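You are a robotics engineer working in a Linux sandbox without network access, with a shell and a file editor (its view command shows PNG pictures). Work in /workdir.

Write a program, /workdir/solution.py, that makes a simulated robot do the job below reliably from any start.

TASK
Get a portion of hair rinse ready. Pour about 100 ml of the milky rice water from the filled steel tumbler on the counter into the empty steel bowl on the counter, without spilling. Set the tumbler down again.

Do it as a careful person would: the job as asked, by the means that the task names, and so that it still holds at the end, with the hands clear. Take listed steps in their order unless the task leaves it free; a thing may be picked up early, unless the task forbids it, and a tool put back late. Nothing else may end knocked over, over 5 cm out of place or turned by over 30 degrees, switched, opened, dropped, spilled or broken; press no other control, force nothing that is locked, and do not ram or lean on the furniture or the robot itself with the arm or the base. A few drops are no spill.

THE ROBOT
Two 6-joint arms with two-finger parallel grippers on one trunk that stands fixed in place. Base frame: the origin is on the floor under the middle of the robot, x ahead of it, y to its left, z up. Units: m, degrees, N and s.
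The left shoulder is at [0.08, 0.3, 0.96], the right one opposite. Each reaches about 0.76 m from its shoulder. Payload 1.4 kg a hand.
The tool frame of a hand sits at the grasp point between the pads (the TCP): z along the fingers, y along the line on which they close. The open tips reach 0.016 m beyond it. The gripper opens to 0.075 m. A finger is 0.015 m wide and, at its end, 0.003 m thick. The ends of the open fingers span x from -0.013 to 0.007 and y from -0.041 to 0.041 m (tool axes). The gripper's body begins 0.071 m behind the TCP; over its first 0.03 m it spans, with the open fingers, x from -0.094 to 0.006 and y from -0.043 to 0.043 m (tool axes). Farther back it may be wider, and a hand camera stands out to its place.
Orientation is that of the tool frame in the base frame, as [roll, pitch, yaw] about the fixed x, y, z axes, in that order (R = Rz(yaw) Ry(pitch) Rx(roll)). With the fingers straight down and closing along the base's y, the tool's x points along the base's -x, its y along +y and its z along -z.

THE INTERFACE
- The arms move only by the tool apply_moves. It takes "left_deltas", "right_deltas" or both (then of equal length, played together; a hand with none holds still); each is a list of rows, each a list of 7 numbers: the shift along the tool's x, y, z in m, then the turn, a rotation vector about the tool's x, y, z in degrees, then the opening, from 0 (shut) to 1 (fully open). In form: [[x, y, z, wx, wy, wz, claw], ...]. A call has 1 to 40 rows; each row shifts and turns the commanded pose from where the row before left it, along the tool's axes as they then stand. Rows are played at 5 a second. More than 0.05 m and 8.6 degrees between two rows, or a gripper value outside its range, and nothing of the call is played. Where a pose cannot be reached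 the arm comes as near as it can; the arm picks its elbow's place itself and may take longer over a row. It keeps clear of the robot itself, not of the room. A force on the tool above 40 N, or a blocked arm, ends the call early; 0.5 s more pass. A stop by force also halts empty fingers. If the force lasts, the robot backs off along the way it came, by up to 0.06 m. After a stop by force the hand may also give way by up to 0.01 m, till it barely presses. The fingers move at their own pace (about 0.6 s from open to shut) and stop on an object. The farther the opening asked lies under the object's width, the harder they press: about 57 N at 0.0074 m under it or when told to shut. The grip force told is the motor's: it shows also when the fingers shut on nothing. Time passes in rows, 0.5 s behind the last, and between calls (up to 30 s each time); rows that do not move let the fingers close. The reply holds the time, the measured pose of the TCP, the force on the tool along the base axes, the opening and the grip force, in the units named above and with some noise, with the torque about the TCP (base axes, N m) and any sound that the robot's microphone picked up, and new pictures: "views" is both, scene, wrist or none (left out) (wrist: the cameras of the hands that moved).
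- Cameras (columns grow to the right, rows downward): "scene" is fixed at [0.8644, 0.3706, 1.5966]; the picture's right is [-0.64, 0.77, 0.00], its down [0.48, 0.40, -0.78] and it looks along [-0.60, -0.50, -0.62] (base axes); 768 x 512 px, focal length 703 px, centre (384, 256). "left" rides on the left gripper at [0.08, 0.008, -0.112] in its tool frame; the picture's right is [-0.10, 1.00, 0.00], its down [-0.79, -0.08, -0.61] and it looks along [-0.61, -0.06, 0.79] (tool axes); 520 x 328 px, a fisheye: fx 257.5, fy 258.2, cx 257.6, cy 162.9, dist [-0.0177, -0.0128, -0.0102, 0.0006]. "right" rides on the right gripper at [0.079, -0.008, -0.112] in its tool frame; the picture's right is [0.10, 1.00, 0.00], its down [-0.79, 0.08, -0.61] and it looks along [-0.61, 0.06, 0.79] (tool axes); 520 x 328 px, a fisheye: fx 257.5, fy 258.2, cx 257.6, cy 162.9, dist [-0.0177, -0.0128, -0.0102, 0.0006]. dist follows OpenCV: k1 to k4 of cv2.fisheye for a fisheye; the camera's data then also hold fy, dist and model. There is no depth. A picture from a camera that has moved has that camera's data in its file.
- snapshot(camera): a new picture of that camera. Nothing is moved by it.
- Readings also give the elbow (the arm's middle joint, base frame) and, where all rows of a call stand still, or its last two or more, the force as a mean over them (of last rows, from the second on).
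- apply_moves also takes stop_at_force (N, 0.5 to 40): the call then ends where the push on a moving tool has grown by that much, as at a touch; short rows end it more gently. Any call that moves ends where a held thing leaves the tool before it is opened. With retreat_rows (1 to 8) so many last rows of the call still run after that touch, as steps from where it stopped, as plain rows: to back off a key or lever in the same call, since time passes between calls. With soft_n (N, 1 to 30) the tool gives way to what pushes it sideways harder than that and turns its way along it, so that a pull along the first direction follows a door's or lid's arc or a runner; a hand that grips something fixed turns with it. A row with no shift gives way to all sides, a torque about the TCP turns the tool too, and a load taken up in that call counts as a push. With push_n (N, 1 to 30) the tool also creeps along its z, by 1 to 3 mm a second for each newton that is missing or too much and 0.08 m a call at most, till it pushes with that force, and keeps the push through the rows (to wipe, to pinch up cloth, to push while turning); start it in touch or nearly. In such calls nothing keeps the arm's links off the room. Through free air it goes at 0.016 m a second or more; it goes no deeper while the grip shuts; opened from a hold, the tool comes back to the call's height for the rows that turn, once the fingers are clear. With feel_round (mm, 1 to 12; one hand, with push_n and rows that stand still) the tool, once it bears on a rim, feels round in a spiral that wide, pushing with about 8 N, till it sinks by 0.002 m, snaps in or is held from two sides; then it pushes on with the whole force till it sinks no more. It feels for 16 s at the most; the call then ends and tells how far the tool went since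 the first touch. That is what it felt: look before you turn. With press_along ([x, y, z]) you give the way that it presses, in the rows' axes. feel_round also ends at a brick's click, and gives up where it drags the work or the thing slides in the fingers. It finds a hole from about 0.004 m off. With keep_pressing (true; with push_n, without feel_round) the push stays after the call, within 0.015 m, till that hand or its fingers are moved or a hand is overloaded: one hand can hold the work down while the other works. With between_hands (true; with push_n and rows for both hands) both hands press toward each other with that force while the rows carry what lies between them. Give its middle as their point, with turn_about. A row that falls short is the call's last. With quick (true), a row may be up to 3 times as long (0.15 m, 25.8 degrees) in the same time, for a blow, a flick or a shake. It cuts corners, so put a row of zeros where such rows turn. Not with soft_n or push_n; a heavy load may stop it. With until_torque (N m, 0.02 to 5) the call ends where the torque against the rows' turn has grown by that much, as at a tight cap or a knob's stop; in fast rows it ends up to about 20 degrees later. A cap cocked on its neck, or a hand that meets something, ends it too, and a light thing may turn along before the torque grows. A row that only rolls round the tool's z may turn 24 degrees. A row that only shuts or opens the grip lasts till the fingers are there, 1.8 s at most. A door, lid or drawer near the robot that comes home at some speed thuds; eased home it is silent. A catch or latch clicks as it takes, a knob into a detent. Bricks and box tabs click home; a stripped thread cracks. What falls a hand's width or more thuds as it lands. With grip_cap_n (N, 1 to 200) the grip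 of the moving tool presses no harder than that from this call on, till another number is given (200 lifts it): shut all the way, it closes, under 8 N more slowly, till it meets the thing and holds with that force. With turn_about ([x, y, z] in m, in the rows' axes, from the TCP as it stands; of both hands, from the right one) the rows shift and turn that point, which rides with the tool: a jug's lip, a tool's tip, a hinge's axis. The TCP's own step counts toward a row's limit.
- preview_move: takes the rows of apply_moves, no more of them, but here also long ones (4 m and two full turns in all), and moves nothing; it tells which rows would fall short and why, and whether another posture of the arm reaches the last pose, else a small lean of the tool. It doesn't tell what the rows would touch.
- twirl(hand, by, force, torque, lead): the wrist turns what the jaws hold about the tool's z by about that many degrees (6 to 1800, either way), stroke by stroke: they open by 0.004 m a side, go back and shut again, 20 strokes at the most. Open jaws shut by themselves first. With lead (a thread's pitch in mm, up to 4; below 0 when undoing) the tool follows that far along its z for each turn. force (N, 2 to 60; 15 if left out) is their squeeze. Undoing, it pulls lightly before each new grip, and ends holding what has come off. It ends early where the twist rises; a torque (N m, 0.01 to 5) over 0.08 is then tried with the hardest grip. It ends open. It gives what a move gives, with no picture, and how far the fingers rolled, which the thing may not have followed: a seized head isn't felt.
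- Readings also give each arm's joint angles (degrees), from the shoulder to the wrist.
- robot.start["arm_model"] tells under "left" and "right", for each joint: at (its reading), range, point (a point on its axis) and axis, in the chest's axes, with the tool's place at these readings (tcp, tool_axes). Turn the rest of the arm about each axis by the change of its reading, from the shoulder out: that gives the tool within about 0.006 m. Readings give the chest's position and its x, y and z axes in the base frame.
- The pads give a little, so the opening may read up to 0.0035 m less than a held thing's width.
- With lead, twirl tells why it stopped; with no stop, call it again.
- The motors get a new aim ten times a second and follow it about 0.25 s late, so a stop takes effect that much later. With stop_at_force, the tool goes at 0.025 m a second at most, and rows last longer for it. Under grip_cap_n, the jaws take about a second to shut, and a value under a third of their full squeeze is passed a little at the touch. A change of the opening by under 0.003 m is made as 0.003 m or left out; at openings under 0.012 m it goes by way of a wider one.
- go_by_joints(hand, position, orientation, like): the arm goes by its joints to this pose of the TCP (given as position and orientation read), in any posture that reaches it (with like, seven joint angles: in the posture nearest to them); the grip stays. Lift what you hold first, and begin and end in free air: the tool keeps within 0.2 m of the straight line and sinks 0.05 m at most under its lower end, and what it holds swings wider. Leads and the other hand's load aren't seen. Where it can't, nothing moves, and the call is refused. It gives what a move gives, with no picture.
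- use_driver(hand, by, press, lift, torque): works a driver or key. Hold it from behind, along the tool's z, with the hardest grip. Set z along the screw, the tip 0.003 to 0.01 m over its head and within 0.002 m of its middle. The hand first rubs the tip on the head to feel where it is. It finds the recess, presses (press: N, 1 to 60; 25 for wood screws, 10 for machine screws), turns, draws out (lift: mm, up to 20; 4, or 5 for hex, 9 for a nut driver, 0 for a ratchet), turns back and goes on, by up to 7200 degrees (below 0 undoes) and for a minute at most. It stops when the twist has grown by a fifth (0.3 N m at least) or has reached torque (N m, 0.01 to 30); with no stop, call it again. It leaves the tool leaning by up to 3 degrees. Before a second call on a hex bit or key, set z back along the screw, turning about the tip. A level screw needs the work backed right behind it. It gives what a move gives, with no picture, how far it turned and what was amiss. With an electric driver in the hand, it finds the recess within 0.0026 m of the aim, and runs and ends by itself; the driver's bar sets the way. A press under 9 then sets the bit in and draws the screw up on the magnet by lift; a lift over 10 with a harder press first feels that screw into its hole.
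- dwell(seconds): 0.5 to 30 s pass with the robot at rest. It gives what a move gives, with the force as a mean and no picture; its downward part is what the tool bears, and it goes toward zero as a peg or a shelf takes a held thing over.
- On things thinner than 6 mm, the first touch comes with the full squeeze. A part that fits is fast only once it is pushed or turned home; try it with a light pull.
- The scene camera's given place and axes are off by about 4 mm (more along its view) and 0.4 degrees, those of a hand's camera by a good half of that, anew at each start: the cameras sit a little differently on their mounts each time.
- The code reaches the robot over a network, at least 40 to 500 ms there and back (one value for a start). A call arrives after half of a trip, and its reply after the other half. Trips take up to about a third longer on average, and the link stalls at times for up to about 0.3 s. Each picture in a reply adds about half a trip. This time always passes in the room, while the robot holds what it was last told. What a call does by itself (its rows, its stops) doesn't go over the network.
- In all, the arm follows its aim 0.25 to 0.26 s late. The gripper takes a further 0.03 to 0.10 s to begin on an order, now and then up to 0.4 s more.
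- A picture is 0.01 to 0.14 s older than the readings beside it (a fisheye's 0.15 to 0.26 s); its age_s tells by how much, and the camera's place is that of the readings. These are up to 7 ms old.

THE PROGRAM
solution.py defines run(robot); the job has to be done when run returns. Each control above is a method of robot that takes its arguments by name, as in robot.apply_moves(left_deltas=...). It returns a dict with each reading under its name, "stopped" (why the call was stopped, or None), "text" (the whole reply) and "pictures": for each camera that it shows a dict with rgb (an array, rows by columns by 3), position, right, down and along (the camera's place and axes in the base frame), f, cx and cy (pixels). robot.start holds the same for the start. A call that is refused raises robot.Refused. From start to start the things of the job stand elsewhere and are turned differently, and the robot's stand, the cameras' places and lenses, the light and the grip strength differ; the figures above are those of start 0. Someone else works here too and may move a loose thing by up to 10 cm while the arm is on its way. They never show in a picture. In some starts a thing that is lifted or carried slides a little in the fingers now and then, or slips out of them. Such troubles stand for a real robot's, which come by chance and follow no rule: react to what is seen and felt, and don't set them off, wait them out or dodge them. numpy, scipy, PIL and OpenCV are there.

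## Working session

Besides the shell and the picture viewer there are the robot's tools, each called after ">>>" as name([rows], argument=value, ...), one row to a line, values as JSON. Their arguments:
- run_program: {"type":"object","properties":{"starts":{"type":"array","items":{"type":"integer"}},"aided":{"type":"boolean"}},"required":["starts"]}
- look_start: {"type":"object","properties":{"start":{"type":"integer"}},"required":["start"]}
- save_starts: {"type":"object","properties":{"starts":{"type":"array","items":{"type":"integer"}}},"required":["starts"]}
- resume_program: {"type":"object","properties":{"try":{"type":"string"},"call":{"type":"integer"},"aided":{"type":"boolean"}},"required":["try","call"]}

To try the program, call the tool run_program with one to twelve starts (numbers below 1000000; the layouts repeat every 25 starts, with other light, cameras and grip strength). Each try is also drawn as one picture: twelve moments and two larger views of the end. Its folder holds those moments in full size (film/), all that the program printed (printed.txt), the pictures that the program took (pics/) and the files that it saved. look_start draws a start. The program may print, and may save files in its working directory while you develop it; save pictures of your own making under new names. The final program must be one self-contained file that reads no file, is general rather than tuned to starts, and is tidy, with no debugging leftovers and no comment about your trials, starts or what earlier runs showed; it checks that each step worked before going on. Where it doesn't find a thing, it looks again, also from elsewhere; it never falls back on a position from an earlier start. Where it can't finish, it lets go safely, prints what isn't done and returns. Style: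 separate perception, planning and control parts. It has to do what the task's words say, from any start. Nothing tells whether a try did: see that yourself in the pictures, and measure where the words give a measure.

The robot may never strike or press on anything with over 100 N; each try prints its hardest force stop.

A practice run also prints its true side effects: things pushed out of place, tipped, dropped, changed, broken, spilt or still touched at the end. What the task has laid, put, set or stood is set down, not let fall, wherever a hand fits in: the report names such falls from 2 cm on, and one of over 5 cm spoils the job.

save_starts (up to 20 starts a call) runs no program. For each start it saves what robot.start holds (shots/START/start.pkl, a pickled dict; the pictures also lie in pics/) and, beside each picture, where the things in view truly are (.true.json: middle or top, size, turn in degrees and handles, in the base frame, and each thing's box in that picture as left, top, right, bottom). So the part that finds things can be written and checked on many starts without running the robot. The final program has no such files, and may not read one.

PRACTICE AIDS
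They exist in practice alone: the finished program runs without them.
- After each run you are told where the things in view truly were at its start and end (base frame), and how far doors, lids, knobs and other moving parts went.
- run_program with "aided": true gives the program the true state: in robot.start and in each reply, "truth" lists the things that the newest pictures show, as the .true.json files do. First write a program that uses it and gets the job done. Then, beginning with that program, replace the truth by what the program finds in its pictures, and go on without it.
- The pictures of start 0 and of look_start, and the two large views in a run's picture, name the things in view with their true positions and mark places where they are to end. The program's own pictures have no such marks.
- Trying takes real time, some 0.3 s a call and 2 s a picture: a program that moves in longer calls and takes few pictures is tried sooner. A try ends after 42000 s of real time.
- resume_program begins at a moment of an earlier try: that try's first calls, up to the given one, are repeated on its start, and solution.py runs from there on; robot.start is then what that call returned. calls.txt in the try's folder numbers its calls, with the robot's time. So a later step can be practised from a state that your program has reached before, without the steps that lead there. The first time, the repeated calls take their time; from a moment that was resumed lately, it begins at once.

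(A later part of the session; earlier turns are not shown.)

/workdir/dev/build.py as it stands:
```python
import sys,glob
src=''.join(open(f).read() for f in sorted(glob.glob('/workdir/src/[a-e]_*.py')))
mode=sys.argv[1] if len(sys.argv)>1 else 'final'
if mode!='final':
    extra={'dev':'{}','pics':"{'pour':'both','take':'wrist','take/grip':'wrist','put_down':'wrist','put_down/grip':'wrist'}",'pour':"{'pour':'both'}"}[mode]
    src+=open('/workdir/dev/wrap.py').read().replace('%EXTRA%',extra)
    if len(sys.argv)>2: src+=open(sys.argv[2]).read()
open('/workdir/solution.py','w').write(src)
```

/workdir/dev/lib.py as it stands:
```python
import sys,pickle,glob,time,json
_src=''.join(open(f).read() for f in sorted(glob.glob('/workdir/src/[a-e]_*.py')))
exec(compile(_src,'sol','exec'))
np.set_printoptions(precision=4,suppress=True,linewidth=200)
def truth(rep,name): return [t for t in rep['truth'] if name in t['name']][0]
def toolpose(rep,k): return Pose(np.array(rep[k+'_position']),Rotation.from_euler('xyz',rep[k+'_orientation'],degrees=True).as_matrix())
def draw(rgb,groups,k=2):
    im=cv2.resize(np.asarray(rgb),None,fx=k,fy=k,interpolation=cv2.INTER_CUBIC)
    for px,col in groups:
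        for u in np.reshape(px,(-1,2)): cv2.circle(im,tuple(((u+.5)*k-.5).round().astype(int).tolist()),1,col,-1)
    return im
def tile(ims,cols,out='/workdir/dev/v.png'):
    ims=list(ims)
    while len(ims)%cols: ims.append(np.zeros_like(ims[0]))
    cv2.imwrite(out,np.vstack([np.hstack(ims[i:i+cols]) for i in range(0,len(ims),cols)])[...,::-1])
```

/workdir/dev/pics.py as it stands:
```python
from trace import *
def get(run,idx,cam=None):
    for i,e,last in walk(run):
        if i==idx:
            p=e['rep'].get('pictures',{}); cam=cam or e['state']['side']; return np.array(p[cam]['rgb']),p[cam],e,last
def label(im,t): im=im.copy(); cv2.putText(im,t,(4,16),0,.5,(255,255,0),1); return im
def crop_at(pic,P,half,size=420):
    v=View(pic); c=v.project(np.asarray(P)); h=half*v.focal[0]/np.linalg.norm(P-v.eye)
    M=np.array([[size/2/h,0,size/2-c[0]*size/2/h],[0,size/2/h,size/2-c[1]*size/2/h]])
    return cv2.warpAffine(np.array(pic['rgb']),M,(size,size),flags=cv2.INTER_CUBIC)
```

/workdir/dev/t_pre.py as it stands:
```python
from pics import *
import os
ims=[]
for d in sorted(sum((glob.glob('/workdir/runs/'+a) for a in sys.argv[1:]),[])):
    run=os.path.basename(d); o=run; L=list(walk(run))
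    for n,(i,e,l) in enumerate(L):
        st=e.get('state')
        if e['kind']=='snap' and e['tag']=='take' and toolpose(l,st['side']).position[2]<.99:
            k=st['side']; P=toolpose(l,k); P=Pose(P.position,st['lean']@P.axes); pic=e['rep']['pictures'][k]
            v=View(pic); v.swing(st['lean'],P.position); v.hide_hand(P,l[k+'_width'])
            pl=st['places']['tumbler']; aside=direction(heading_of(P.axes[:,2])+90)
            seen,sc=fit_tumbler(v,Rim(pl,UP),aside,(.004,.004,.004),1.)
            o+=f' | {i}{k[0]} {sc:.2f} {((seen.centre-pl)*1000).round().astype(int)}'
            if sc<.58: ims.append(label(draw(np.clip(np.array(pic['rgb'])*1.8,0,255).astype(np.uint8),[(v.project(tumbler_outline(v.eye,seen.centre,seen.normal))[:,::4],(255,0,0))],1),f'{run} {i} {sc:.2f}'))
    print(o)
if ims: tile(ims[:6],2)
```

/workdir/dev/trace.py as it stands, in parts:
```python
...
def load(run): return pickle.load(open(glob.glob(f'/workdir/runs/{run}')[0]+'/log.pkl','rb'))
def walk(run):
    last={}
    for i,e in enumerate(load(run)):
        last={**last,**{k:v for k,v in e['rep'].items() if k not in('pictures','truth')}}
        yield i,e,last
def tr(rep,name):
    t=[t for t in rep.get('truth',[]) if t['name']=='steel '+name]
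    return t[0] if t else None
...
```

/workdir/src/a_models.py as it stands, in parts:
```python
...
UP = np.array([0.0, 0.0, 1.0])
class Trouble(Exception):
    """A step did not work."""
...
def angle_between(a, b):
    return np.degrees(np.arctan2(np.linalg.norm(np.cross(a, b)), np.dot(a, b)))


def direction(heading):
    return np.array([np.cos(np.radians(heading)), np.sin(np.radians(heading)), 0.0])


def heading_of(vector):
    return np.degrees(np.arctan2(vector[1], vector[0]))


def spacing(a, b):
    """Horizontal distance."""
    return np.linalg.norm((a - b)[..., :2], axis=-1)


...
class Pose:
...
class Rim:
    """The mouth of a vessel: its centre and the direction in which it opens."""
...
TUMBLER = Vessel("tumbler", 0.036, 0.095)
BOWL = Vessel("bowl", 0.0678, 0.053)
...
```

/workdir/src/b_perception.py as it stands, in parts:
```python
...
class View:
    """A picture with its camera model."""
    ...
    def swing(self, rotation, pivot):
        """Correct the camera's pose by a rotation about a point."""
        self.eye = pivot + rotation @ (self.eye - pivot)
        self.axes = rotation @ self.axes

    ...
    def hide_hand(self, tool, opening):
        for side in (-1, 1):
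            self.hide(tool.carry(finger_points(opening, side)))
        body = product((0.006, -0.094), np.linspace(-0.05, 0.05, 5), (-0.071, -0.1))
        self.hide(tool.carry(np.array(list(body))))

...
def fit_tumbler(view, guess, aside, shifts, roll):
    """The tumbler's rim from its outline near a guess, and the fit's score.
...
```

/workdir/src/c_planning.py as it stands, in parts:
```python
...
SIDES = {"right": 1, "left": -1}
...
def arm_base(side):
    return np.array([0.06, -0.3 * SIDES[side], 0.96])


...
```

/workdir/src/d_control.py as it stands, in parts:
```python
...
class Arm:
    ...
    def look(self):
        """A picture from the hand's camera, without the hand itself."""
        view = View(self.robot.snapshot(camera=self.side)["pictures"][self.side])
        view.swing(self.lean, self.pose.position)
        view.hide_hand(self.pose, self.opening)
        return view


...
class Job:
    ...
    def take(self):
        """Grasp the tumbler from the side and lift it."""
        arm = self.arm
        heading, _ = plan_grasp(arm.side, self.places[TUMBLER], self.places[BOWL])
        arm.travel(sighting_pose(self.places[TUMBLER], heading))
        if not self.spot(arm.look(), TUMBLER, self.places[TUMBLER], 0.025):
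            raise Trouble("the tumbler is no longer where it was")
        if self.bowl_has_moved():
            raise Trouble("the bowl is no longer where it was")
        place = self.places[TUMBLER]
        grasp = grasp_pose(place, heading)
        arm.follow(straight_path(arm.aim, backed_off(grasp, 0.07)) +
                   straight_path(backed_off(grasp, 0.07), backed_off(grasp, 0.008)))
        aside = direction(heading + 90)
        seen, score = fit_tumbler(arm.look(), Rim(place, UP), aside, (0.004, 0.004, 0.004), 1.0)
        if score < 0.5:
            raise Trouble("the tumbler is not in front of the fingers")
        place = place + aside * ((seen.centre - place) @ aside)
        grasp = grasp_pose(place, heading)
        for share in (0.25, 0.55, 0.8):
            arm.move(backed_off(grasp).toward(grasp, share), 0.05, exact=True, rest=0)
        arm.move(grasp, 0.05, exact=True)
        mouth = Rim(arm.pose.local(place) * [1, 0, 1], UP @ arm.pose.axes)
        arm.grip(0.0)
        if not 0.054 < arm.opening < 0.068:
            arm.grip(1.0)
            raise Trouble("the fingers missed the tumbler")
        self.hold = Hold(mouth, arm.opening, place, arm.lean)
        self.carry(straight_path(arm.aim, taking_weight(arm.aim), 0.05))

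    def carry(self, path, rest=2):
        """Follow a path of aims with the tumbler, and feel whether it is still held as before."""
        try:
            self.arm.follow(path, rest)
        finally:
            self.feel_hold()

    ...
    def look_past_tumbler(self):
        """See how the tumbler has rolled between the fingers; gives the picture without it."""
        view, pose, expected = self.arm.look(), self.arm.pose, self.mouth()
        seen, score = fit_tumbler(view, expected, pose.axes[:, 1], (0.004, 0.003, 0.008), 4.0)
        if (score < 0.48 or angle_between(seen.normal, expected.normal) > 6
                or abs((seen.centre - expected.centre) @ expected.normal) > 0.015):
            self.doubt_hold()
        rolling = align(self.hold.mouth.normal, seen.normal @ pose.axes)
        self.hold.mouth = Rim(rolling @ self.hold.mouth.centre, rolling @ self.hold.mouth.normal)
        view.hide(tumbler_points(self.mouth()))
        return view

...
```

View /workdir/dev/v.png

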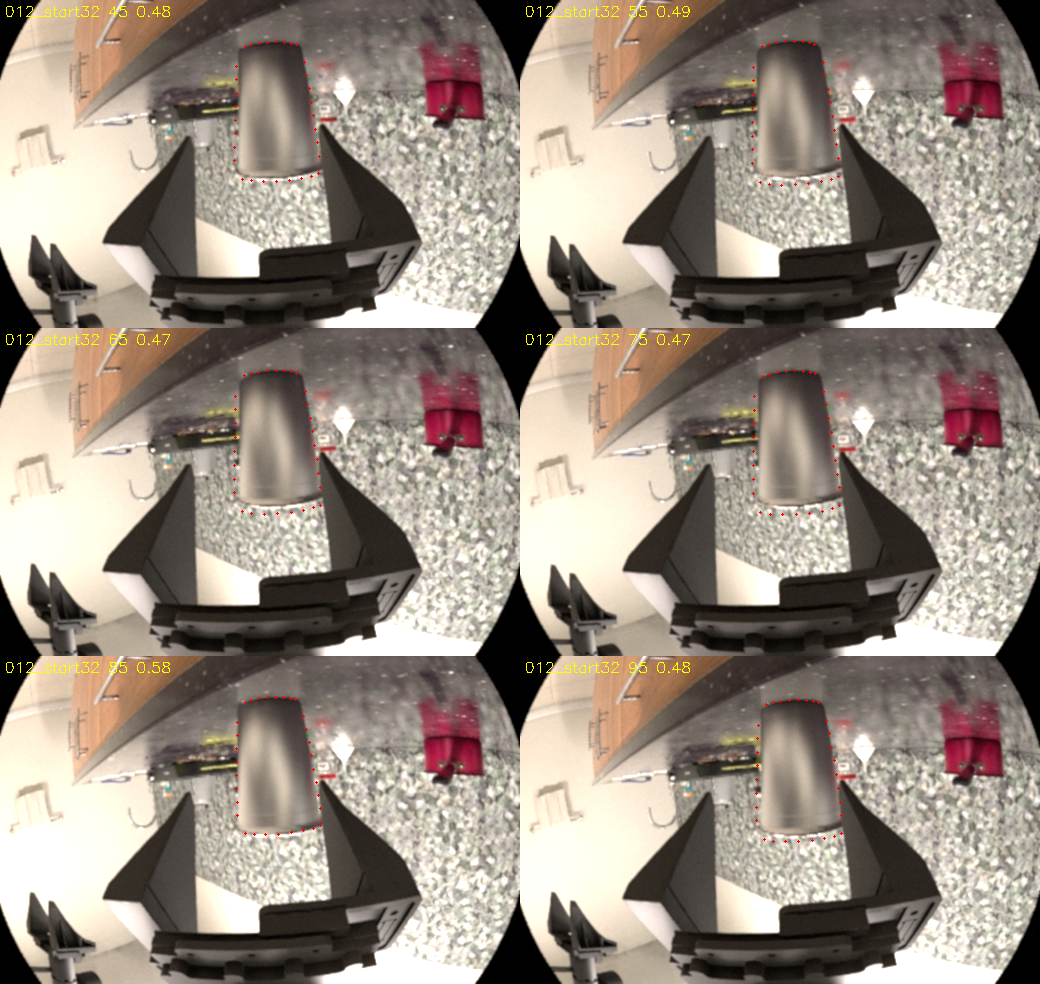

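```bash
cd /workdir/dev && cat > t_rel.py <<'E'
from pics import *
import os
from multiprocessing import Pool
def one(d):
    run=os.path.basename(d); L=list(walk(run)); pre=None; held=[]; best=None
    for n,(i,e,l) in enumerate(L):
        st=e.get('state')
        if not st or e['kind']=='end': continue
        k=st['side']; P=toolpose(l,k); P=Pose(P.position,st['lean']@P.axes)
        if e['kind']=='snap' and k in e['rep']['pictures'] and (e['tag']=='take' and P.position[2]<.99 or e['tag'].endswith('approach_bowl/see_bowl')):
            v=View(e['rep']['pictures'][k]); v.swing(st['lean'],P.position); v.hide_hand(P,l[k+'_width'])
            if e['tag']=='take':
                pl=st['places']['tumbler']; h=heading_of(P.axes[:,2]); seen,sc=fit_tumbler(v,Rim(pl,UP),direction(h+90),(.008,.005,.005),1.)
                dd=seen.centre-pl; pre=(dd@direction(h)*1000,dd[2]*1000,sc)
            else:
                ex=Rim(P.carry(st['mouth'][0]),P.axes@st['mouth'][1]); seen,sc=fit_tumbler(v,ex,P.axes[:,1],(.007,.003,.008),4.)
                dd=(seen.centre-.0475*seen.normal)-(ex.centre-.0475*ex.normal); ah=np.cross(P.axes[:,1],ex.normal); held.append((dd@ah*1000,dd@ex.normal*1000,sc,dd@P.axes))
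        if e['tag']=='pour' and e['kind']=='move' and st['mouth'] is not None:
            n_=P.axes@st['mouth'][1]; t=tr(e['rep'],'tumbler'); b=tr(e['rep'],'bowl')
            if t and b and (best is None or angle_between(n_,UP)>=best[0]-.05):
                rel=((np.array(t['centre'])-(P.carry(st['mouth'][0])-n_*.0475))-(np.r_[b['centre'][:2],.933]-st['places']['bowl']))*1000
                best=(angle_between(n_,UP),rel,P,n_)
    if best and held:
        _,rel,P,n_=best; corr=P.axes@np.mean([h[3] for h in held],0)*1000; ah=np.cross(P.axes[:,1],n_)
        return run,pre,[(round(h[0]),round(h[1]),round(h[2],2)) for h in held],rel,rel-corr,(rel@ah,rel@n_)
with Pool(2) as p: R=[r for r in p.map(one,sorted(sum((glob.glob('/workdir/runs/'+a) for a in sys.argv[1:]),[]))) if r]
for run,pre,held,rel,rel2,loc in R: print(run,'pre %.0f %.0f %.2f'%pre,'held',[tuple(map(float,h)) for h in held],'true ahead/ax %.0f %.0f'%loc,'rel',rel.round(),'->',rel2.round())
print(np.sqrt(np.mean([r[3]**2 for r in R],0)),np.sqrt(np.mean([r[4]**2 for r in R],0)),np.mean([r[3] for r in R],0),np.mean([r[4] for r in R],0))
E
python3 t_rel.py '010*' '011*' '012*'
```

```text
010_start10 pre 5 -3 0.76 held [(6.0, 0.0, 0.76), (5.0, 0.0, 0.8)] true ahead/ax 0 -2 rel [-1. -1. -4.] -> [-4. -5. -2.]
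010_start11 pre 4 -2 0.79 held [(4.0, 1.0, 0.69), (4.0, 1.0, 0.76)] true ahead/ax 4 -3 rel [ 2.  3. -4.] -> [-1.  4. -1.]
010_start12 pre 0 1 0.75 held [(0.0, 4.0, 0.67), (0.0, 4.0, 0.73)] true ahead/ax 0 3 rel [ 4. -1.  7.] -> [5. 3. 8.]
010_start14 pre -1 2 0.72 held [(0.0, 7.0, 0.68), (5.0, 5.0, 0.75)] true ahead/ax -0 6 rel [ 0. -5.  6.] -> [0. 2. 6.]
010_start15 pre 1 1 0.71 held [(3.0, 4.0, 0.82), (2.0, 4.0, 0.82)] true ahead/ax -2 6 rel [ 1. -4.  6.] -> [-2. -1.  7.]
010_start16 pre 4 -2 0.70 held [(5.0, 1.0, 0.76), (5.0, 1.0, 0.68)] true ahead/ax 2 -2 rel [-1. -0. -5.] -> [-3. -3. -2.]
010_start17 pre 0 -0 0.72 held [(-1.0, 2.0, 0.83), (-1.0, 2.0, 0.8)] true ahead/ax -0 -2 rel [ 2. -1.  1.] -> [ 3. -2. -1.]
010_start18 pre 10 -4 0.85 held [(10.0, -2.0, 0.74), (10.0, -2.0, 0.65)] true ahead/ax 6 -1 rel [ 5.  1. -4.] -> [-4.  1.  2.]
010_start19 pre 3 -3 0.74 held [(4.0, 0.0, 0.72), (4.0, 0.0, 0.73)] true ahead/ax -1 -4 rel [-3. -3. -5.] -> [-6. -5. -3.]
011_start11 pre 5 -3 0.78 held [(5.0, 1.0, 0.79), (5.0, 0.0, 0.75)] true ahead/ax 4 -4 rel [ 2.  4. -4.] -> [-2.  4. -1.]
011_start13 pre 5 -1 0.70 held [(5.0, 0.0, 0.72), (5.0, 0.0, 0.71)] true ahead/ax 6 5 rel [ 7. -2. -2.] -> [ 4. -3.  3.]
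011_start14 pre -0 1 0.75 held [(-1.0, 4.0, 0.68), (-2.0, 4.0, 0.71)] true ahead/ax -1 5 rel [-1. -3.  6.] -> [2. 1. 6.]
011_start2 pre 2 -1 0.83 held [(2.0, 3.0, 0.75), (3.0, 3.0, 0.76)] true ahead/ax -5 7 rel [-1. -5.  7.] -> [-3. -2.  8.]
011_start21 pre 2 -2 0.84 held [(3.0, 0.0, 0.75), (3.0, -1.0, 0.75)] true ahead/ax 3 -1 rel [2. 3. 0.] -> [-0.  1.  0.]
011_start22 pre 5 -4 0.79 held [(6.0, -2.0, 0.68), (6.0, -1.0, 0.65)] true ahead/ax 6 -3 rel [ 3.  1. -7.] -> [-2. -0. -4.]
011_start23 pre 2 -0 0.77 held [(2.0, 2.0, 0.83), (2.0, 2.0, 0.85)] true ahead/ax -4 -2 rel [-2. -4.  1.] -> [-3. -6. -2.]
012_start11 pre 5 -3 0.77 held [(7.0, 0.0, 0.74), (8.0, 0.0, 0.78)] true ahead/ax 7 -4 rel [ 5.  5. -4.] -> [-2.  4. -0.]
012_start24 pre -0 2 0.86 held [(5.0, 5.0, 0.85), (6.0, 4.0, 0.83)] true ahead/ax -1 2 rel [0. 1. 4.] -> [-4. -5.  5.]
012_start26 pre 5 -3 0.79 held [(5.0, -2.0, 0.69), (5.0, -2.0, 0.7)] true ahead/ax 4 0 rel [ 1. -3. -8.] -> [-3. -5. -4.]
012_start27 pre 2 -1 0.81 held [(1.0, 2.0, 0.78), (1.0, 2.0, 0.78)] true ahead/ax -4 5 rel [-1. -4.  6.] -> [-2. -2.  7.]
012_start28 pre 3 -0 0.73 held [(7.0, 1.0, 0.77), (7.0, 1.0, 0.77)] true ahead/ax -4 -0 rel [-4. -2.  1.] -> [-8. -5.  5.]
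012_start29 pre 4 -1 0.75 held [(8.0, 1.0, 0.72), (7.0, 1.0, 0.79)] true ahead/ax 5 1 rel [ 1.  4. -4.] -> [-2. -2. -1.]
012_start31 pre 3 -1 0.73 held [(3.0, 2.0, 0.78), (3.0, 2.0, 0.78)] true ahead/ax -0 2 rel [-0. -2. -1.] -> [-4. -0. -1.]
012_start32 pre 10 -6 0.82 held [(12.0, -4.0, 0.72), (12.0, -3.0, 0.7)] true ahead/ax 11 -7 rel [  5.   6. -12.] -> [-4.  1. -4.]
012_start33 pre 12 -3 0.75 held [(6.0, 3.0, 0.72), (3.0, 3.0, 0.77)] true ahead/ax 10 -4 rel [10.  3. -4.] -> [ 9. -2. -2.]
012_start34 pre 1 1 0.74 held [(4.0, 3.0, 0.79), (4.0, 2.0, 0.75)] true ahead/ax -1 3 rel [-2.  1.  2.] -> [-1. -4.  5.]
012_start35 pre 4 -3 0.66 held [(7.0, -2.0, 0.67), (4.0, -1.0, 0.71)] true ahead/ax -2 -1 rel [-1. -2. -2.] -> [-5. -6.  1.]
012_start36 pre 2 -0 0.80 held [(2.0, 2.0, 0.74), (2.0, 2.0, 0.8)] true ahead/ax 2 0 rel [2. 0. 0.] -> [0. 2. 1.]
[3.294  3.036  4.9007] [3.6849 3.3945 4.008 ] [ 1.3151 -0.3986 -0.828 ] [-1.4579 -1.2122  1.3418]
```

```bash
cd /workdir/dev && cat > t_false.py <<'E'
from pics import *
import os
from multiprocessing import Pool
def one(d):
    run=os.path.basename(d); out=[]; rng=np.random.default_rng(1)
    for i,e,l in walk(run):
        st=e.get('state')
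        if e['kind']=='snap' and e['tag']=='take' and toolpose(l,st['side']).position[2]<.99 and i<50:
            k=st['side']; P=toolpose(l,k); P=Pose(P.position,st['lean']@P.axes)
            v=View(e['rep']['pictures'][k]); v.swing(st['lean'],P.position); v.hide_hand(P,l[k+'_width'])
            pl=st['places']['tumbler']; h=heading_of(P.axes[:,2]); f=lambda p:fit_tumbler(v,Rim(p,UP),direction(h+90),(.008,.005,.005),1.)
            s0,sc0=f(pl); out.append((0,sc0,0))
            for _ in range(8):
                r=rng.uniform(.015,.1); s,sc=f(s0.centre+r*direction(rng.uniform(0,360))); out.append((r,sc,spacing(s.centre,s0.centre)))
    return out
with Pool(2) as p: R=np.array(sum(p.map(one,sorted(glob.glob('/workdir/runs/01[12]*'))),[]))
T=R[R[:,0]==0]; print('true',np.sort(T[:,1]).round(2))
F=R[R[:,0]>0]; good=F[:,2]<.005; print('recovered',good.sum(),'max r',F[good,0].max(),'scores',np.percentile(F[good,1],[0,50]).round(2))
W=F[~good]; print(len(W),'wrong top',W[np.argsort(-W[:,1])][:12].round(3))
E
python3 t_false.py
```

```text
true [0.66 0.69 0.69 0.7  0.71 0.73 0.73 0.73 0.74 0.75 0.75 0.75 0.76 0.77 0.77 0.77 0.78 0.79 0.79 0.79 0.79 0.8  0.81 0.81 0.83 0.84 0.86]
recovered 12 max r 0.05624123282668898 scores [0.43 0.62]
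204 wrong top [[0.029 0.759 0.008]
 [0.029 0.739 0.009]
 [0.027 0.718 0.009]
 [0.027 0.713 0.009]
 [0.029 0.712 0.009]
 [0.027 0.687 0.009]
 [0.029 0.68  0.01 ]
 [0.029 0.658 0.01 ]
 [0.027 0.648 0.013]
 [0.027 0.636 0.01 ]
 [0.027 0.622 0.021]
 [0.027 0.62  0.014]]
```

```bash
cd /workdir && python3 - <<'E'
def sub(f,a,b):
    s=open(f).read(); assert s.count(a)==1,(f,a,s.count(a)); open(f,'w').write(s.replace(a,b))
C='src/d_control.py'
sub(C,'''        aside = direction(heading + 90)
        seen, score = fit_tumbler(arm.look(), Rim(place, UP), aside, (0.004, 0.004, 0.004), 1.0)
        if score < 0.5:
            raise Trouble("the tumbler is not in front of the fingers")
        place = place + aside * ((seen.centre - place) @ aside)
''','''        seen, score = fit_tumbler(arm.look(), Rim(place, UP), direction(heading + 90), (0.008, 0.005, 0.005), 1.0)
        if score < 0.52 or spacing(seen.centre, place) > 0.025:
            raise Trouble("the tumbler is not in front of the fingers")
        place = seen.centre
''')
sub(C,'(0.004, 0.003, 0.008), 4.0)','(0.006, 0.003, 0.008), 4.0)')
E
cd dev; cat > t_byaw.py <<'E'
from trace import *
import os
for d in sorted(sum((glob.glob('/workdir/runs/'+a) for a in sys.argv[1:]),[])):
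    run=os.path.basename(d); prev=None; o=[]
    for i,e,l in walk(run):
        b=tr(e['rep'],'bowl')
        if b:
            cur=(b['centre'],b.get('turn',b.get('yaw')),b.get('tilt'))
            if prev is None and run.endswith('29'): print(b)
            if prev and cur!=prev: o.append((i,e['tag'],prev,cur))
            prev=cur
    if o: print(run,o)
E
python3 t_byaw.py '01[012]*'
```

```text
010_start12 [(33, 'pour', ([0.614, 0.146, 0.906], 76.0, 0), ([0.614, 0.146, 0.906], 77.0, 0))]
{'name': 'steel bowl', 'centre': [0.527, 0.176, 0.906], 'size': [0.132, 0.132, 0.053], 'yaw': 170.0, 'tilt': 0, 'foot_top_z': [0.88, 0.933]}
012_start29 [(34, 'pour', ([0.527, 0.176, 0.906], 170.0, 0), ([0.527, 0.176, 0.906], 171.0, 0))]
012_start35 [(31, 'pour', ([0.527, 0.147, 0.906], 87.0, 0), ([0.527, 0.147, 0.906], 88.0, 0))]
```

```bash
cd /workdir && cat > dev/x_moved.py <<'E'

_rng=None
def _fake(job,v,what):
    global _rng
    if _rng is None: _rng=np.random.default_rng(int(abs(job.robot.start['pictures']['scene']['position'][0])*1e6))
    for _ in range(50):
        d=_rng.uniform(.05,.1)*direction(_rng.uniform(0,360)); o=TUMBLER if v is BOWL else BOWL
        if spacing(job.places[v]+d,job.places[o])>.13 and min(spacing(job.places[v]+d,arm_base(s)) for s in SIDES)<.6 and (job.places[v]+d)[0]>.38: break
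    job.places[v]=job.places[v]+d
    if v in job.scene_sights: job.scene_sights[v]=job.scene_sights[v]+d
    print('FAKE',what,v.name,d.round(3))
_done=set()
def _hook(name,fn):
    orig=getattr(Job,name)
    def w(self,*a,**k):
        if name not in _done: _done.add(name); fn(self)
        return orig(self,*a,**k)
    setattr(Job,name,w)
_hook('advance',lambda j:(_fake(j,BOWL,'start'),_fake(j,TUMBLER,'start')))
_hook('take',lambda j:_fake(j,TUMBLER,'before take'))
_hook('pour',lambda j:_fake(j,BOWL,'while carrying'))
E
python3 dev/build.py dev dev/x_moved.py
```

```text
(no output)
```

>>> run_program(starts=[0,3,5,12,17,32], aided=true)

```text
start 0: the program ran to its end; ended at 142 s after 68 calls; force stops 0; side effects: none; picture: runs/013_start0/film.png
truly, at the start (base frame, m): steel tumbler middle [0.466, -0.148, 0.928], turned 159.0 degrees; steel bowl middle [0.431, 0.015, 0.906], turned 110.0 degrees; top drawer unit drawer middle [0.602, -0.225, 0.755], slid to 0.0 (shut 0.0, open 0.475); second drawer unit drawer middle [0.602, -0.225, 0.605], slid to 0.0 (shut 0.0, open 0.475); right pot cupboard door middle [0.404, 0.251, 0.475], turned to 0.0 degrees (shut 0.0, open 94.0); kitchen scale tare button middle [0.656, 0.557, 0.899], slid to -0.0 (shut 0.0, open 0.002)
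truly, at the end (base frame, m): steel tumbler middle [0.471, -0.149, 0.928], turned 158.0 degrees; steel bowl middle [0.431, 0.015, 0.906], turned 111.0 degrees; kitchen scale tare button middle [0.656, 0.557, 0.899], slid to -0.0 (shut 0.0, open 0.002)
truly, parts that move: top drawer unit drawer slides from 0 (shut) to 475 (open) mm: 0 at the start, 0 to 0 on the way, 0 at the end; second drawer unit drawer slides from 0 (shut) to 475 (open) mm: 0 at the start, 0 to 0 on the way, 0 at the end; right pot cupboard door turns from 0 (shut) to 94 (open) degrees: 0 at the start, 0 to 0 on the way, 0 at the end; kitchen scale tare button slides from 0 (shut) to 2 (open) mm: -0 at the start, -0 to -0 on the way, -0 at the end
FAKE start bowl [0.009 0.075 0.   ]
FAKE start tumbler [ 0.058 -0.073  0.   ]
The tumbler holds 126 ml.
FAKE before take tumbler [ 0.039 -0.062  0.   ]
A step failed: the tumbler is no longer where it was.
FAKE while carrying bowl [0.082 0.019 0.   ]
The tumbler holds 24 ml.
Done: about 102 ml are in the bowl, and the tumbler stands on the counter.

start 3: the program ran to its end; ended at 62 s after 29 calls; force stops 0; side effects: none; picture: runs/013_start3/film.png
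truly, at the start (base frame, m): steel tumbler middle [0.424, -0.187, 0.928], turned -155.0 degrees; steel bowl middle [0.418, 0.097, 0.906], turned 75.0 degrees; top drawer unit drawer middle [0.552, -0.225, 0.755], slid to 0.0 (shut 0.0, open 0.475); second drawer unit drawer middle [0.552, -0.225, 0.605], slid to 0.0 (shut 0.0, open 0.475); right pot cupboard door middle [0.354, 0.251, 0.475], turned to 0.0 degrees (shut 0.0, open 94.0); teaspoon middle [0.68, -0.525, 0.887], turned 7.0 degrees; kitchen scale tare button middle [0.606, 0.557, 0.899], slid to -0.0 (shut 0.0, open 0.002); strainer middle [0.703, -0.422, 0.9], turned -170.0 degrees
truly, at the end (base frame, m): steel tumbler middle [0.424, -0.187, 0.928], turned -155.0 degrees; steel bowl middle [0.418, 0.097, 0.906], turned 75.0 degrees; kitchen scale tare button middle [0.606, 0.557, 0.899], slid to -0.0 (shut 0.0, open 0.002)
truly, parts that move: top drawer unit drawer slides from 0 (shut) to 475 (open) mm: 0 at the start, 0 to 0 on the way, 0 at the end; second drawer unit drawer slides from 0 (shut) to 475 (open) mm: 0 at the start, 0 to 0 on the way, 0 at the end; right pot cupboard door turns from 0 (shut) to 94 (open) degrees: 0 at the start, 0 to 0 on the way, 0 at the end; kitchen scale tare button slides from 0 (shut) to 2 (open) mm: -0 at the start, -0 to -0 on the way, -0 at the end
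FAKE start bowl [ 0.002 -0.094  0.   ]
FAKE start tumbler [ 0.096 -0.     0.   ]
The tumbler holds 132 ml.
FAKE before take tumbler [0.066 0.021 0.   ]
A step failed: the tumbler is no longer where it was.
A step failed: the vessels are out of reach.
A step failed: the vessels are out of reach.
A step failed: the vessels are out of reach.
A step failed: the vessels are out of reach.
A step failed: the vessels are out of reach.
A step failed: the vessels are out of reach.
A step failed: the vessels are out of reach.
A step failed: the vessels are out of reach.
A step failed: the vessels are out of reach.
Not done: the vessels are out of reach. About 0 ml of 100 are known to be in the bowl.

start 5: the program ran to its end; ended at 145 s after 69 calls; force stops 0; side effects: none; picture: runs/013_start5/film.png
truly, at the start (base frame, m): steel tumbler middle [0.444, -0.19, 0.928], turned 73.0 degrees; steel bowl middle [0.564, -0.008, 0.906], turned 154.0 degrees; top drawer unit drawer middle [0.552, -0.275, 0.755], slid to 0.0 (shut 0.0, open 0.475); second drawer unit drawer middle [0.552, -0.275, 0.605], slid to 0.0 (shut 0.0, open 0.475); kitchen scale tare button middle [0.606, 0.507, 0.899], slid to -0.0 (shut 0.0, open 0.002); right pot cupboard door middle [0.354, 0.201, 0.475], turned to 0.0 degrees (shut 0.0, open 94.0)
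truly, at the end (base frame, m): steel tumbler middle [0.452, -0.187, 0.928], turned 73.0 degrees; steel bowl middle [0.564, -0.008, 0.906], turned 154.0 degrees; kitchen scale tare button middle [0.606, 0.507, 0.899], slid to -0.0 (shut 0.0, open 0.002)
truly, parts that move: top drawer unit drawer slides from 0 (shut) to 475 (open) mm: 0 at the start, 0 to 0 on the way, 0 at the end; second drawer unit drawer slides from 0 (shut) to 475 (open) mm: 0 at the start, 0 to 0 on the way, 0 at the end; kitchen scale tare button slides from 0 (shut) to 2 (open) mm: -0 at the start, -0 to -0 on the way, -0 at the end; right pot cupboard door turns from 0 (shut) to 94 (open) degrees: 0 at the start, 0 to 0 on the way, 0 at the end
FAKE start bowl [-0.008 -0.063  0.   ]
FAKE start tumbler [ 0.049 -0.056  0.   ]
The tumbler holds 135 ml.
FAKE before take tumbler [ 0.01  -0.052  0.   ]
A step failed: the tumbler is no longer where it was.
FAKE while carrying bowl [-0.076  0.033  0.   ]
The tumbler holds 36 ml.
Done: about 98 ml are in the bowl, and the tumbler stands on the counter.

start 12: the program ran to its end; ended at 245 s after 78 calls; force stops 0; side effects: none; picture: runs/013_start12/film.png
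truly, at the start (base frame, m): steel tumbler middle [0.512, -0.157, 0.928], turned -178.0 degrees; steel bowl middle [0.614, 0.146, 0.906], turned 76.0 degrees; top drawer unit drawer middle [0.702, -0.175, 0.755], slid to 0.0 (shut 0.0, open 0.475); right pot cupboard door middle [0.504, 0.301, 0.475], turned to 0.0 degrees (shut 0.0, open 94.0); second drawer unit drawer middle [0.702, -0.175, 0.605], slid to 0.0 (shut 0.0, open 0.475)
truly, at the end (base frame, m): steel tumbler middle [0.513, -0.162, 0.928], turned -178.0 degrees; steel bowl middle [0.614, 0.146, 0.906], turned 77.0 degrees
truly, parts that move: top drawer unit drawer slides from 0 (shut) to 475 (open) mm: 0 at the start, 0 to 0 on the way, 0 at the end; right pot cupboard door turns from 0 (shut) to 94 (open) degrees: 0 at the start, 0 to 0 on the way, 0 at the end; second drawer unit drawer slides from 0 (shut) to 475 (open) mm: 0 at the start, 0 to 0 on the way, 0 at the end; kitchen scale tare button slides from 0 (shut) to 2 (open) mm: -0 at the start, -0 to -0 on the way, -0 at the end
FAKE start bowl [-0.023 -0.054  0.   ]
FAKE start tumbler [-0.062  0.076  0.   ]
The tumbler holds 127 ml.
FAKE before take tumbler [-0.053 -0.084  0.   ]
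A step failed: the tumbler is no longer where it was.
FAKE while carrying bowl [-0.083  0.011  0.   ]
The tumbler holds 18 ml.
Done: about 109 ml are in the bowl, and the tumbler stands on the counter.

start 17: the program ran to its end; ended at 168 s after 71 calls; force stops 0; side effects: none; picture: runs/013_start17/film.png
truly, at the start (base frame, m): steel tumbler middle [0.631, -0.14, 0.928], turned -92.0 degrees; steel bowl middle [0.507, 0.173, 0.906], turned -33.0 degrees; top drawer unit drawer middle [0.602, -0.175, 0.755], slid to 0.0 (shut 0.0, open 0.475); right pot cupboard door middle [0.404, 0.301, 0.475], turned to 0.0 degrees (shut 0.0, open 94.0); second drawer unit drawer middle [0.602, -0.175, 0.605], slid to 0.0 (shut 0.0, open 0.475)
truly, at the end (base frame, m): steel tumbler middle [0.638, -0.137, 0.928], turned -91.0 degrees; steel bowl middle [0.507, 0.173, 0.906], turned -33.0 degrees; kitchen scale tare button middle [0.656, 0.607, 0.899], slid to -0.0 (shut 0.0, open 0.002)
truly, parts that move: top drawer unit drawer slides from 0 (shut) to 475 (open) mm: 0 at the start, 0 to 0 on the way, 0 at the end; right pot cupboard door turns from 0 (shut) to 94 (open) degrees: 0 at the start, 0 to 0 on the way, 0 at the end; second drawer unit drawer slides from 0 (shut) to 475 (open) mm: 0 at the start, 0 to 0 on the way, 0 at the end; kitchen scale tare button slides from 0 (shut) to 2 (open) mm: -0 at the start, -0 to -0 on the way, -0 at the end; spray button slides from 0 (shut) to 6 (open) mm: -0 at the start, -0 to -0 on the way, -0 at the end
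FAKE start bowl [-0.047 -0.042  0.   ]
FAKE start tumbler [-0.056  0.066  0.   ]
The tumbler holds 128 ml.
FAKE before take tumbler [-0.011  0.083  0.   ]
A step failed: the tumbler is no longer where it was.
FAKE while carrying bowl [-0.055 -0.038  0.   ]
The tumbler holds 26 ml.
Done: about 102 ml are in the bowl, and the tumbler stands on the counter.

start 32: the program ran to its end; ended at 331 s after 127 calls; force stops 0; side effects: none; picture: runs/013_start32/film.png
truly, at the start (base frame, m): steel tumbler middle [0.518, -0.184, 0.928], turned -175.0 degrees; steel bowl middle [0.571, 0.171, 0.906], turned -42.0 degrees; top drawer unit drawer middle [0.702, -0.375, 0.755], slid to 0.0 (shut 0.0, open 0.475); second drawer unit drawer middle [0.702, -0.375, 0.605], slid to 0.0 (shut 0.0, open 0.475)
truly, at the end (base frame, m): steel tumbler middle [0.54, -0.145, 0.928], turned -171.0 degrees; steel bowl middle [0.571, 0.171, 0.906], turned -42.0 degrees
truly, parts that move: top drawer unit drawer slides from 0 (shut) to 475 (open) mm: 0 at the start, 0 to 0 on the way, 0 at the end; second drawer unit drawer slides from 0 (shut) to 475 (open) mm: 0 at the start, 0 to 0 on the way, 0 at the end; kitchen scale tare button slides from 0 (shut) to 2 (open) mm: -0 at the start, -0 to -0 on the way, -0 at the end
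FAKE start bowl [ 0.04  -0.053  0.   ]
FAKE start tumbler [-0.08  -0.035  0.   ]
The tumbler holds 122 ml.
FAKE before take tumbler [-0.01   0.088  0.   ]
A step failed: the tumbler is no longer where it was.
A step failed: there is no way for the hand to its next place.
A step failed: the tumbler is not in front of the fingers.
A step failed: the tumbler is not in front of the fingers.
FAKE while carrying bowl [-0.047 -0.028  0.   ]
The tumbler holds 20 ml.
Done: about 102 ml are in the bowl, and the tumbler stands on the counter.
```

```bash
cd /workdir/dev && python3 t_sum.py '013*' | cut -c1-130; python3 trace.py 013_start3 16 30; python3 trace.py 013_start32 20 100 | grep -v lower_onto | cut -c1-120; python3 t_pre.py 013_start32; python3 - <<'E'
from trace import *
print(load('013_start3')[-1]['state']['places'])
E
```

```text
013_start0 held [126.0, 24.0] r aim 73.7 read 74.1 true 74 byTilt 101 byGauge 102 rel [ 6. -0. -0.] [63.6] ['A step failed: the tu
013_start12 held [127.0, 18.0] l aim 73.3 read 73.2 true 74 byTilt 102 byGauge 109 rel [ 4. -0.  5.] [63.3] ['A step failed: the t
013_start17 held [128.0, 26.0] r aim 73.1 read 73.3 true 74 byTilt 103 byGauge 102 rel [ 2. -0.  1.] [62.9] ['A step failed: the t
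013_start3 held [132.0] [] ['A step failed: the tumbler is no longer where it was.', 'A step failed: the vessels are out of reach.
013_start32 held [122.0, 20.0] l aim 74.9 read 74.5 true 73 byTilt 94 byGauge 102 rel [-5.  3. -8.] [64.8, 63.7] ['A step failed: 
013_start5 held [135.0, 36.0] r aim 71.3 read 71.3 true 71 byTilt 99 byGauge 99 rel [-6. -0. -3.] [63.0] ['A step failed: the tumb
16 32s gauge/inspect r [ 443 -226 1030] w75.0 Fz0 T [0.424, -0.187, 0.928] 0 dB [ 0 -1  2]
17 36s take r [ 434 -183 1034] w75.0 Fz2 T [0.424, -0.187, 0.928] 0 dB [ 0 -1  2]
18 36s take r [ 434 -183 1034] w75.0 Fz2 T [0.424, -0.187, 0.928] 0 dB [ 0 -1  2]
19 40s inspect r [ 327   62 1049] w75.0 Fz-4 T [0.424, -0.187, 0.928] 0 dB [ 0 -1  2]
20 40s inspect r [ 327   62 1049] w75.0 Fz-4 T [0.424, -0.187, 0.928] 0 dB [ 0 -1  2]
21 44s inspect r [ 450 -180 1040] w75.0 Fz-3 T [0.424, -0.187, 0.928] 0 dB [ 0 -2  2]
22 44s inspect r [ 450 -180 1040] w75.0 Fz-3 T [0.424, -0.187, 0.928] 0 dB [ 0 -2  2]
23 48s inspect r [ 351  -83 1036] w75.0 Fz2 T [0.424, -0.187, 0.928] 0 dB [ 0 -2  2]
24 48s inspect r [ 351  -83 1036] w75.0 Fz2 T [0.424, -0.187, 0.928] 0 dB [ 0 -2  2]
25 50s inspect r [ 318  -53 1036] w75.0 Fz2 T [0.424, -0.187, 0.928] 0 dB [ 0 -2  2]
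26 50s inspect r [ 318  -53 1036] w75.0 Fz2 T [0.424, -0.187, 0.928] 0 dB [ 0 -2  2]
27 52s inspect r [ 334  -15 1039] w75.0 Fz-3 T [0.424, -0.187, 0.928] 0 dB [ 0 -2  2]
28 52s inspect r [ 334  -15 1039] w75.0 Fz-3 T [0.424, -0.187, 0.928] 0 dB [ 0 -2  2]
29 62s use r [ 286 -458 1099] w75.0 Fz-2 T [0.424, -0.187, 0.928] 0 dB [ 0 -2  2]
20 66s inspect r [ 474 -156 1052] w74.9 Fz-4 T [0.518, -0.184, 0.928] 0 dB [6 4 3]
21 69s take r [ 458 -117 1040] w74.9 Fz1 T [0.518, -0.184, 0.928] 0 dB [6 4 3]
22 69s take r [ 458 -117 1040] w74.9 Fz1 T [0.518, -0.184, 0.928] 0 dB [6 4 3]
23 74s use r [ 290 -460 1098] w74.9 Fz-3 T [0.518, -0.184, 0.928] 0 dB [6 4 3]
24 78s inspect l [ 470  149 1050] w74.9 Fz-3 T [0.518, -0.184, 0.928] 0 dB [6 4 3]
25 78s inspect l [ 470  149 1050] w74.9 Fz-3 T [0.518, -0.184, 0.928] 0 dB [6 4 3]
26 82s inspect l [ 485  -79 1065] w74.9 Fz-1 T [0.518, -0.184, 0.928] 0 dB [4 2 4]
27 82s inspect l [ 485  -79 1065] w74.9 Fz-1 T [0.518, -0.184, 0.928] 0 dB [4 2 4]
28 91s inspect l [ 506 -150 1056] w74.9 Fz0 T [0.518, -0.184, 0.928] 0 dB [4 2 4]
29 91s inspect l [ 506 -150 1056] w74.9 Fz0 T [0.518, -0.184, 0.928] 0 dB [4 2 4]
30 98s inspect l [ 474  146 1049] w74.9 Fz-2 T [0.518, -0.184, 0.928] 0 dB [4 2 4]
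31 98s inspect l [ 474  146 1049] w74.9 Fz-2 T [0.518, -0.184, 0.928] 0 dB [4 2 4]
32 103s inspect l [ 495 -153 1068] w74.9 Fz-2 T [0.518, -0.184, 0.928] 0 dB [ 2 -1  4]
33 103s inspect l [ 495 -153 1068] w74.9 Fz-2 T [0.518, -0.184, 0.928] 0 dB [ 2 -1  4]
34 112s take l [ 477 -136 1038] w74.9 Fz-2 T [0.518, -0.184, 0.928] 0 dB [ 2 -1  4]
35 112s take l [ 477 -136 1038] w74.9 Fz-2 T [0.518, -0.184, 0.928] 0 dB [ 2 -1  4]
36 112s take/bowl_has_moved/scan_scene l [ 477 -136 1038] w74.9 Fz-2 T [0.518, -0.184, 0.928] 0 dB [ 2 -1  4]
37 116s take l [ 459 -144  941] w74.9 Fz2 T [0.518, -0.184, 0.928] 0 dB [ 2 -1  4]
38 116s take l [ 459 -144  941] w74.9 Fz2 T [0.518, -0.184, 0.928] 0 dB [ 2 -1  4]
39 120s make_safe/back_away l [ 417 -101 1030] w74.9 Fz-3 T [0.518, -0.184, 0.928] 0 dB [ 2 -1  4]
40 123s inspect l [ 473  149 1048] w74.9 Fz-4 T [0.518, -0.184, 0.928] 0 dB [ 2 -1  4]
41 123s inspect l [ 473  149 1048] w74.9 Fz-4 T [0.518, -0.184, 0.928] 0 dB [ 2 -1  4]
42 129s inspect l [ 474 -156 1065] w74.9 Fz-3 T [0.518, -0.184, 0.928] 0 dB [ 0 -3  6]
43 129s inspect l [ 474 -156 1065] w74.9 Fz-3 T [0.518, -0.184, 0.928] 0 dB [ 0 -3  6]
44 137s use l [ 290  460 1097] w74.9 Fz-3 T [0.518, -0.184, 0.928] 0 dB [ 0 -3  6]
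45 141s inspect r [ 476 -147 1052] w74.9 Fz-3 T [0.518, -0.184, 0.928] 0 dB [ 0 -3  6]
46 141s inspect r [ 476 -147 1052] w74.9 Fz-3 T [0.518, -0.184, 0.928] 0 dB [ 0 -3  6]
47 144s take r [ 465 -193 1040] w74.9 Fz2 T [0.518, -0.184, 0.928] 0 dB [ 0 -3  6]
48 144s take r [ 465 -193 1040] w74.9 Fz2 T [0.518, -0.184, 0.928] 0 dB [ 0 -3  6]
49 144s take/bowl_has_moved/scan_scene r [ 465 -193 1040] w74.9 Fz2 T [0.518, -0.184, 0.928] 0 dB [ 0 -3  6]
50 148s take r [ 461 -197  950] w74.9 Fz2 T [0.518, -0.184, 0.928] 0 dB [ 0 -3  6]
51 148s take r [ 461 -197  950] w74.9 Fz2 T [0.518, -0.184, 0.928] 0 dB [ 0 -3  6]
52 150s take r [ 472 -195  932] w74.9 Fz-1 T [0.518, -0.184, 0.928] 0 dB [ 0 -3  6]
53 151s take r [ 495 -187  943] w74.9 Fz-1 T [0.518, -0.184, 0.928] 0 dB [ 0 -3  6]
54 153s take r [ 507 -185  939] w74.9 Fz0 T [0.518, -0.184, 0.928] 0 dB [ 0 -3  6]
55 154s take r [ 520 -182  940] w74.9 Fz0 T [0.518, -0.184, 0.928] 0 dB [ 0 -3  6]
56 156s take/grip r [ 520 -181  940] w64.8 Fz2 T [0.518, -0.184, 0.928] 0 dB [ 0 -3  6]
57 159s take r [ 520 -182  948] w64.8 Fz-4 tilt 1.6 true 2 dpos [-2 -3 -9] dB [ 0 -3  6]
58 161s put_down r [ 534 -138  964] w64.8 Fz-1 tilt 0.8 true 1 dpos [-2 -4 -9] dB [ 0 -3  6]
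59 163s put_down r [ 536 -136  955] w64.8 Fz1 tilt 0.5 true 1 dpos [-1 -5 -9] dB [ 0 -3  6]
60 164s put_down r [ 535 -137  941] w64.8 Fz1 tilt 1.1 true 1 dpos [-1 -4 -9] dB [ 0 -3  6]
64 170s put_down/grip r [ 538 -135  942] w74.9 Fz-2 T [0.538, -0.14, 0.928] 0 dB [ 0 -3  6]
65 173s put_down/back_away r [ 481 -154 1031] w74.9 Fz-4 T [0.538, -0.14, 0.928] 0 dB [ 0 -3  6]
66 178s use r [ 288 -458 1098] w74.9 Fz-3 T [0.538, -0.14, 0.928] 0 dB [ 0 -3  6]
67 182s inspect l [ 479  155 1048] w74.9 Fz-4 T [0.538, -0.14, 0.928] 0 dB [ 0 -3  6]
68 182s inspect l [ 479  155 1048] w74.9 Fz-4 T [0.538, -0.14, 0.928] 0 dB [ 0 -3  6]
69 187s inspect l [ 509 -109 1066] w74.9 Fz-2 T [0.538, -0.14, 0.928] 0 dB [4 2 4]
70 187s inspect l [ 509 -109 1066] w74.9 Fz-2 T [0.538, -0.14, 0.928] 0 dB [4 2 4]
71 192s take l [ 505  -93 1032] w74.9 Fz0 T [0.538, -0.14, 0.928] 0 dB [4 2 4]
72 192s take l [ 505  -93 1032] w74.9 Fz0 T [0.538, -0.14, 0.928] 0 dB [4 2 4]
73 192s take/bowl_has_moved/scan_scene l [ 505  -93 1032] w74.9 Fz0 T [0.538, -0.14, 0.928] 0 dB [4 2 4]
74 196s take l [489 -96 939] w74.9 Fz2 T [0.538, -0.14, 0.928] 0 dB [4 2 4]
75 196s take l [489 -96 939] w74.9 Fz2 T [0.538, -0.14, 0.928] 0 dB [4 2 4]
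76 200s make_safe/back_away l [ 445  -57 1028] w74.9 Fz-3 T [0.538, -0.14, 0.928] 0 dB [4 2 4]
77 204s inspect l [ 472  146 1047] w74.9 Fz-4 T [0.538, -0.14, 0.928] 0 dB [4 2 4]
78 204s inspect l [ 472  146 1047] w74.9 Fz-4 T [0.538, -0.14, 0.928] 0 dB [4 2 4]
79 209s inspect l [ 506 -109 1063] w74.9 Fz-3 T [0.538, -0.14, 0.928] 0 dB [ 0 -3  5]
80 209s inspect l [ 506 -109 1063] w74.9 Fz-3 T [0.538, -0.14, 0.928] 0 dB [ 0 -3  5]
81 214s take l [ 503  -93 1033] w74.9 Fz-2 T [0.538, -0.14, 0.928] 0 dB [ 0 -3  5]
82 214s take l [ 503  -93 1033] w74.9 Fz-2 T [0.538, -0.14, 0.928] 0 dB [ 0 -3  5]
83 214s take/bowl_has_moved/scan_scene l [ 503  -93 1033] w74.9 Fz-2 T [0.538, -0.14, 0.928] 0 dB [ 0 -3  5]
84 218s take l [490 -97 938] w74.9 Fz2 T [0.538, -0.14, 0.928] 0 dB [ 0 -3  5]
85 218s take l [490 -97 938] w74.9 Fz2 T [0.538, -0.14, 0.928] 0 dB [ 0 -3  5]
86 220s take l [ 512 -108  916] w74.9 Fz0 T [0.538, -0.14, 0.928] 0 dB [ 0 -3  5]
87 222s take l [ 532 -118  923] w74.9 Fz-0 T [0.538, -0.14, 0.928] 0 dB [ 0 -3  5]
88 223s take l [ 541 -127  923] w74.9 Fz-0 T [0.538, -0.14, 0.928] 0 dB [ 0 -3  5]
89 225s take l [ 550 -136  923] w74.9 Fz-0 T [0.538, -0.14, 0.928] 0 dB [ 0 -3  5]
90 227s take/grip l [ 551 -135  923] w63.7 Fz1 T [0.538, -0.14, 0.928] 1 dB [ 0 -3  5]
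91 229s take l [ 549 -135  924] w63.7 Fz-4 tilt 1.8 true 2 dpos [-13  -3   8] dB [ 0 -3  5]
92 237s pour/approach_bowl l [ 481  232 1023] w63.7 Fz-2 tilt 2.4 true 2 dpos [-10  -2  15] dB [47 25  5]
93 240s pour/approach_bowl l [ 472  253 1020] w63.7 Fz-4 tilt 31.3 true 31 dpos [-7 -2 11] dB [47 25  5]
94 240s pour/approach_bowl/see_bowl l [ 472  253 1020] w63.7 Fz-4 tilt 31.3 true 31 dpos [-7 -2 11] dB [47 25  5]
95 244s pour/approach_bowl l [ 522  274 1013] w63.7 Fz-3 tilt 32.4 true 32 dpos [-7 -4 11] dB [-8 -1  9]
96 244s pour/approach_bowl/see_bowl l [ 522  274 1013] w63.7 Fz-3 tilt 32.4 true 32 dpos [-7 -4 11] dB [-8 -1  9]
97 246s pour/approach_bowl l [ 534  262 1008] w63.7 Fz-4 tilt 39.2 true 39 dpos [-7 -2  9] dB [-5 -6  9]
98 246s pour/approach_bowl/see_bowl l [ 534  262 1008] w63.7 Fz-4 tilt 39.2 true 39 dpos [-7 -2  9] dB [-5 -6  9]
99 249s pour l [ 557  221 1000] w63.7 Fz-4 tilt 41.9 true 41 dpos [-7 -2  7] dB [-3 -4  9]
100 251s pour l [566 207 996] w63.7 Fz1 tilt 41.5 true 41 dpos [-7 -3  6] dB [-3 -4  9]
013_start32 | 38l 0.32 [ 4 -1 -4] | 51r 0.71 [0 2 1] | 75l 0.47 [ 9  8 -4] | 85l 0.49 [ 9  7 -4]Traceback (most recent call last):
  File "<stdin>", line 2, in <module>
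KeyError: 'places'
```

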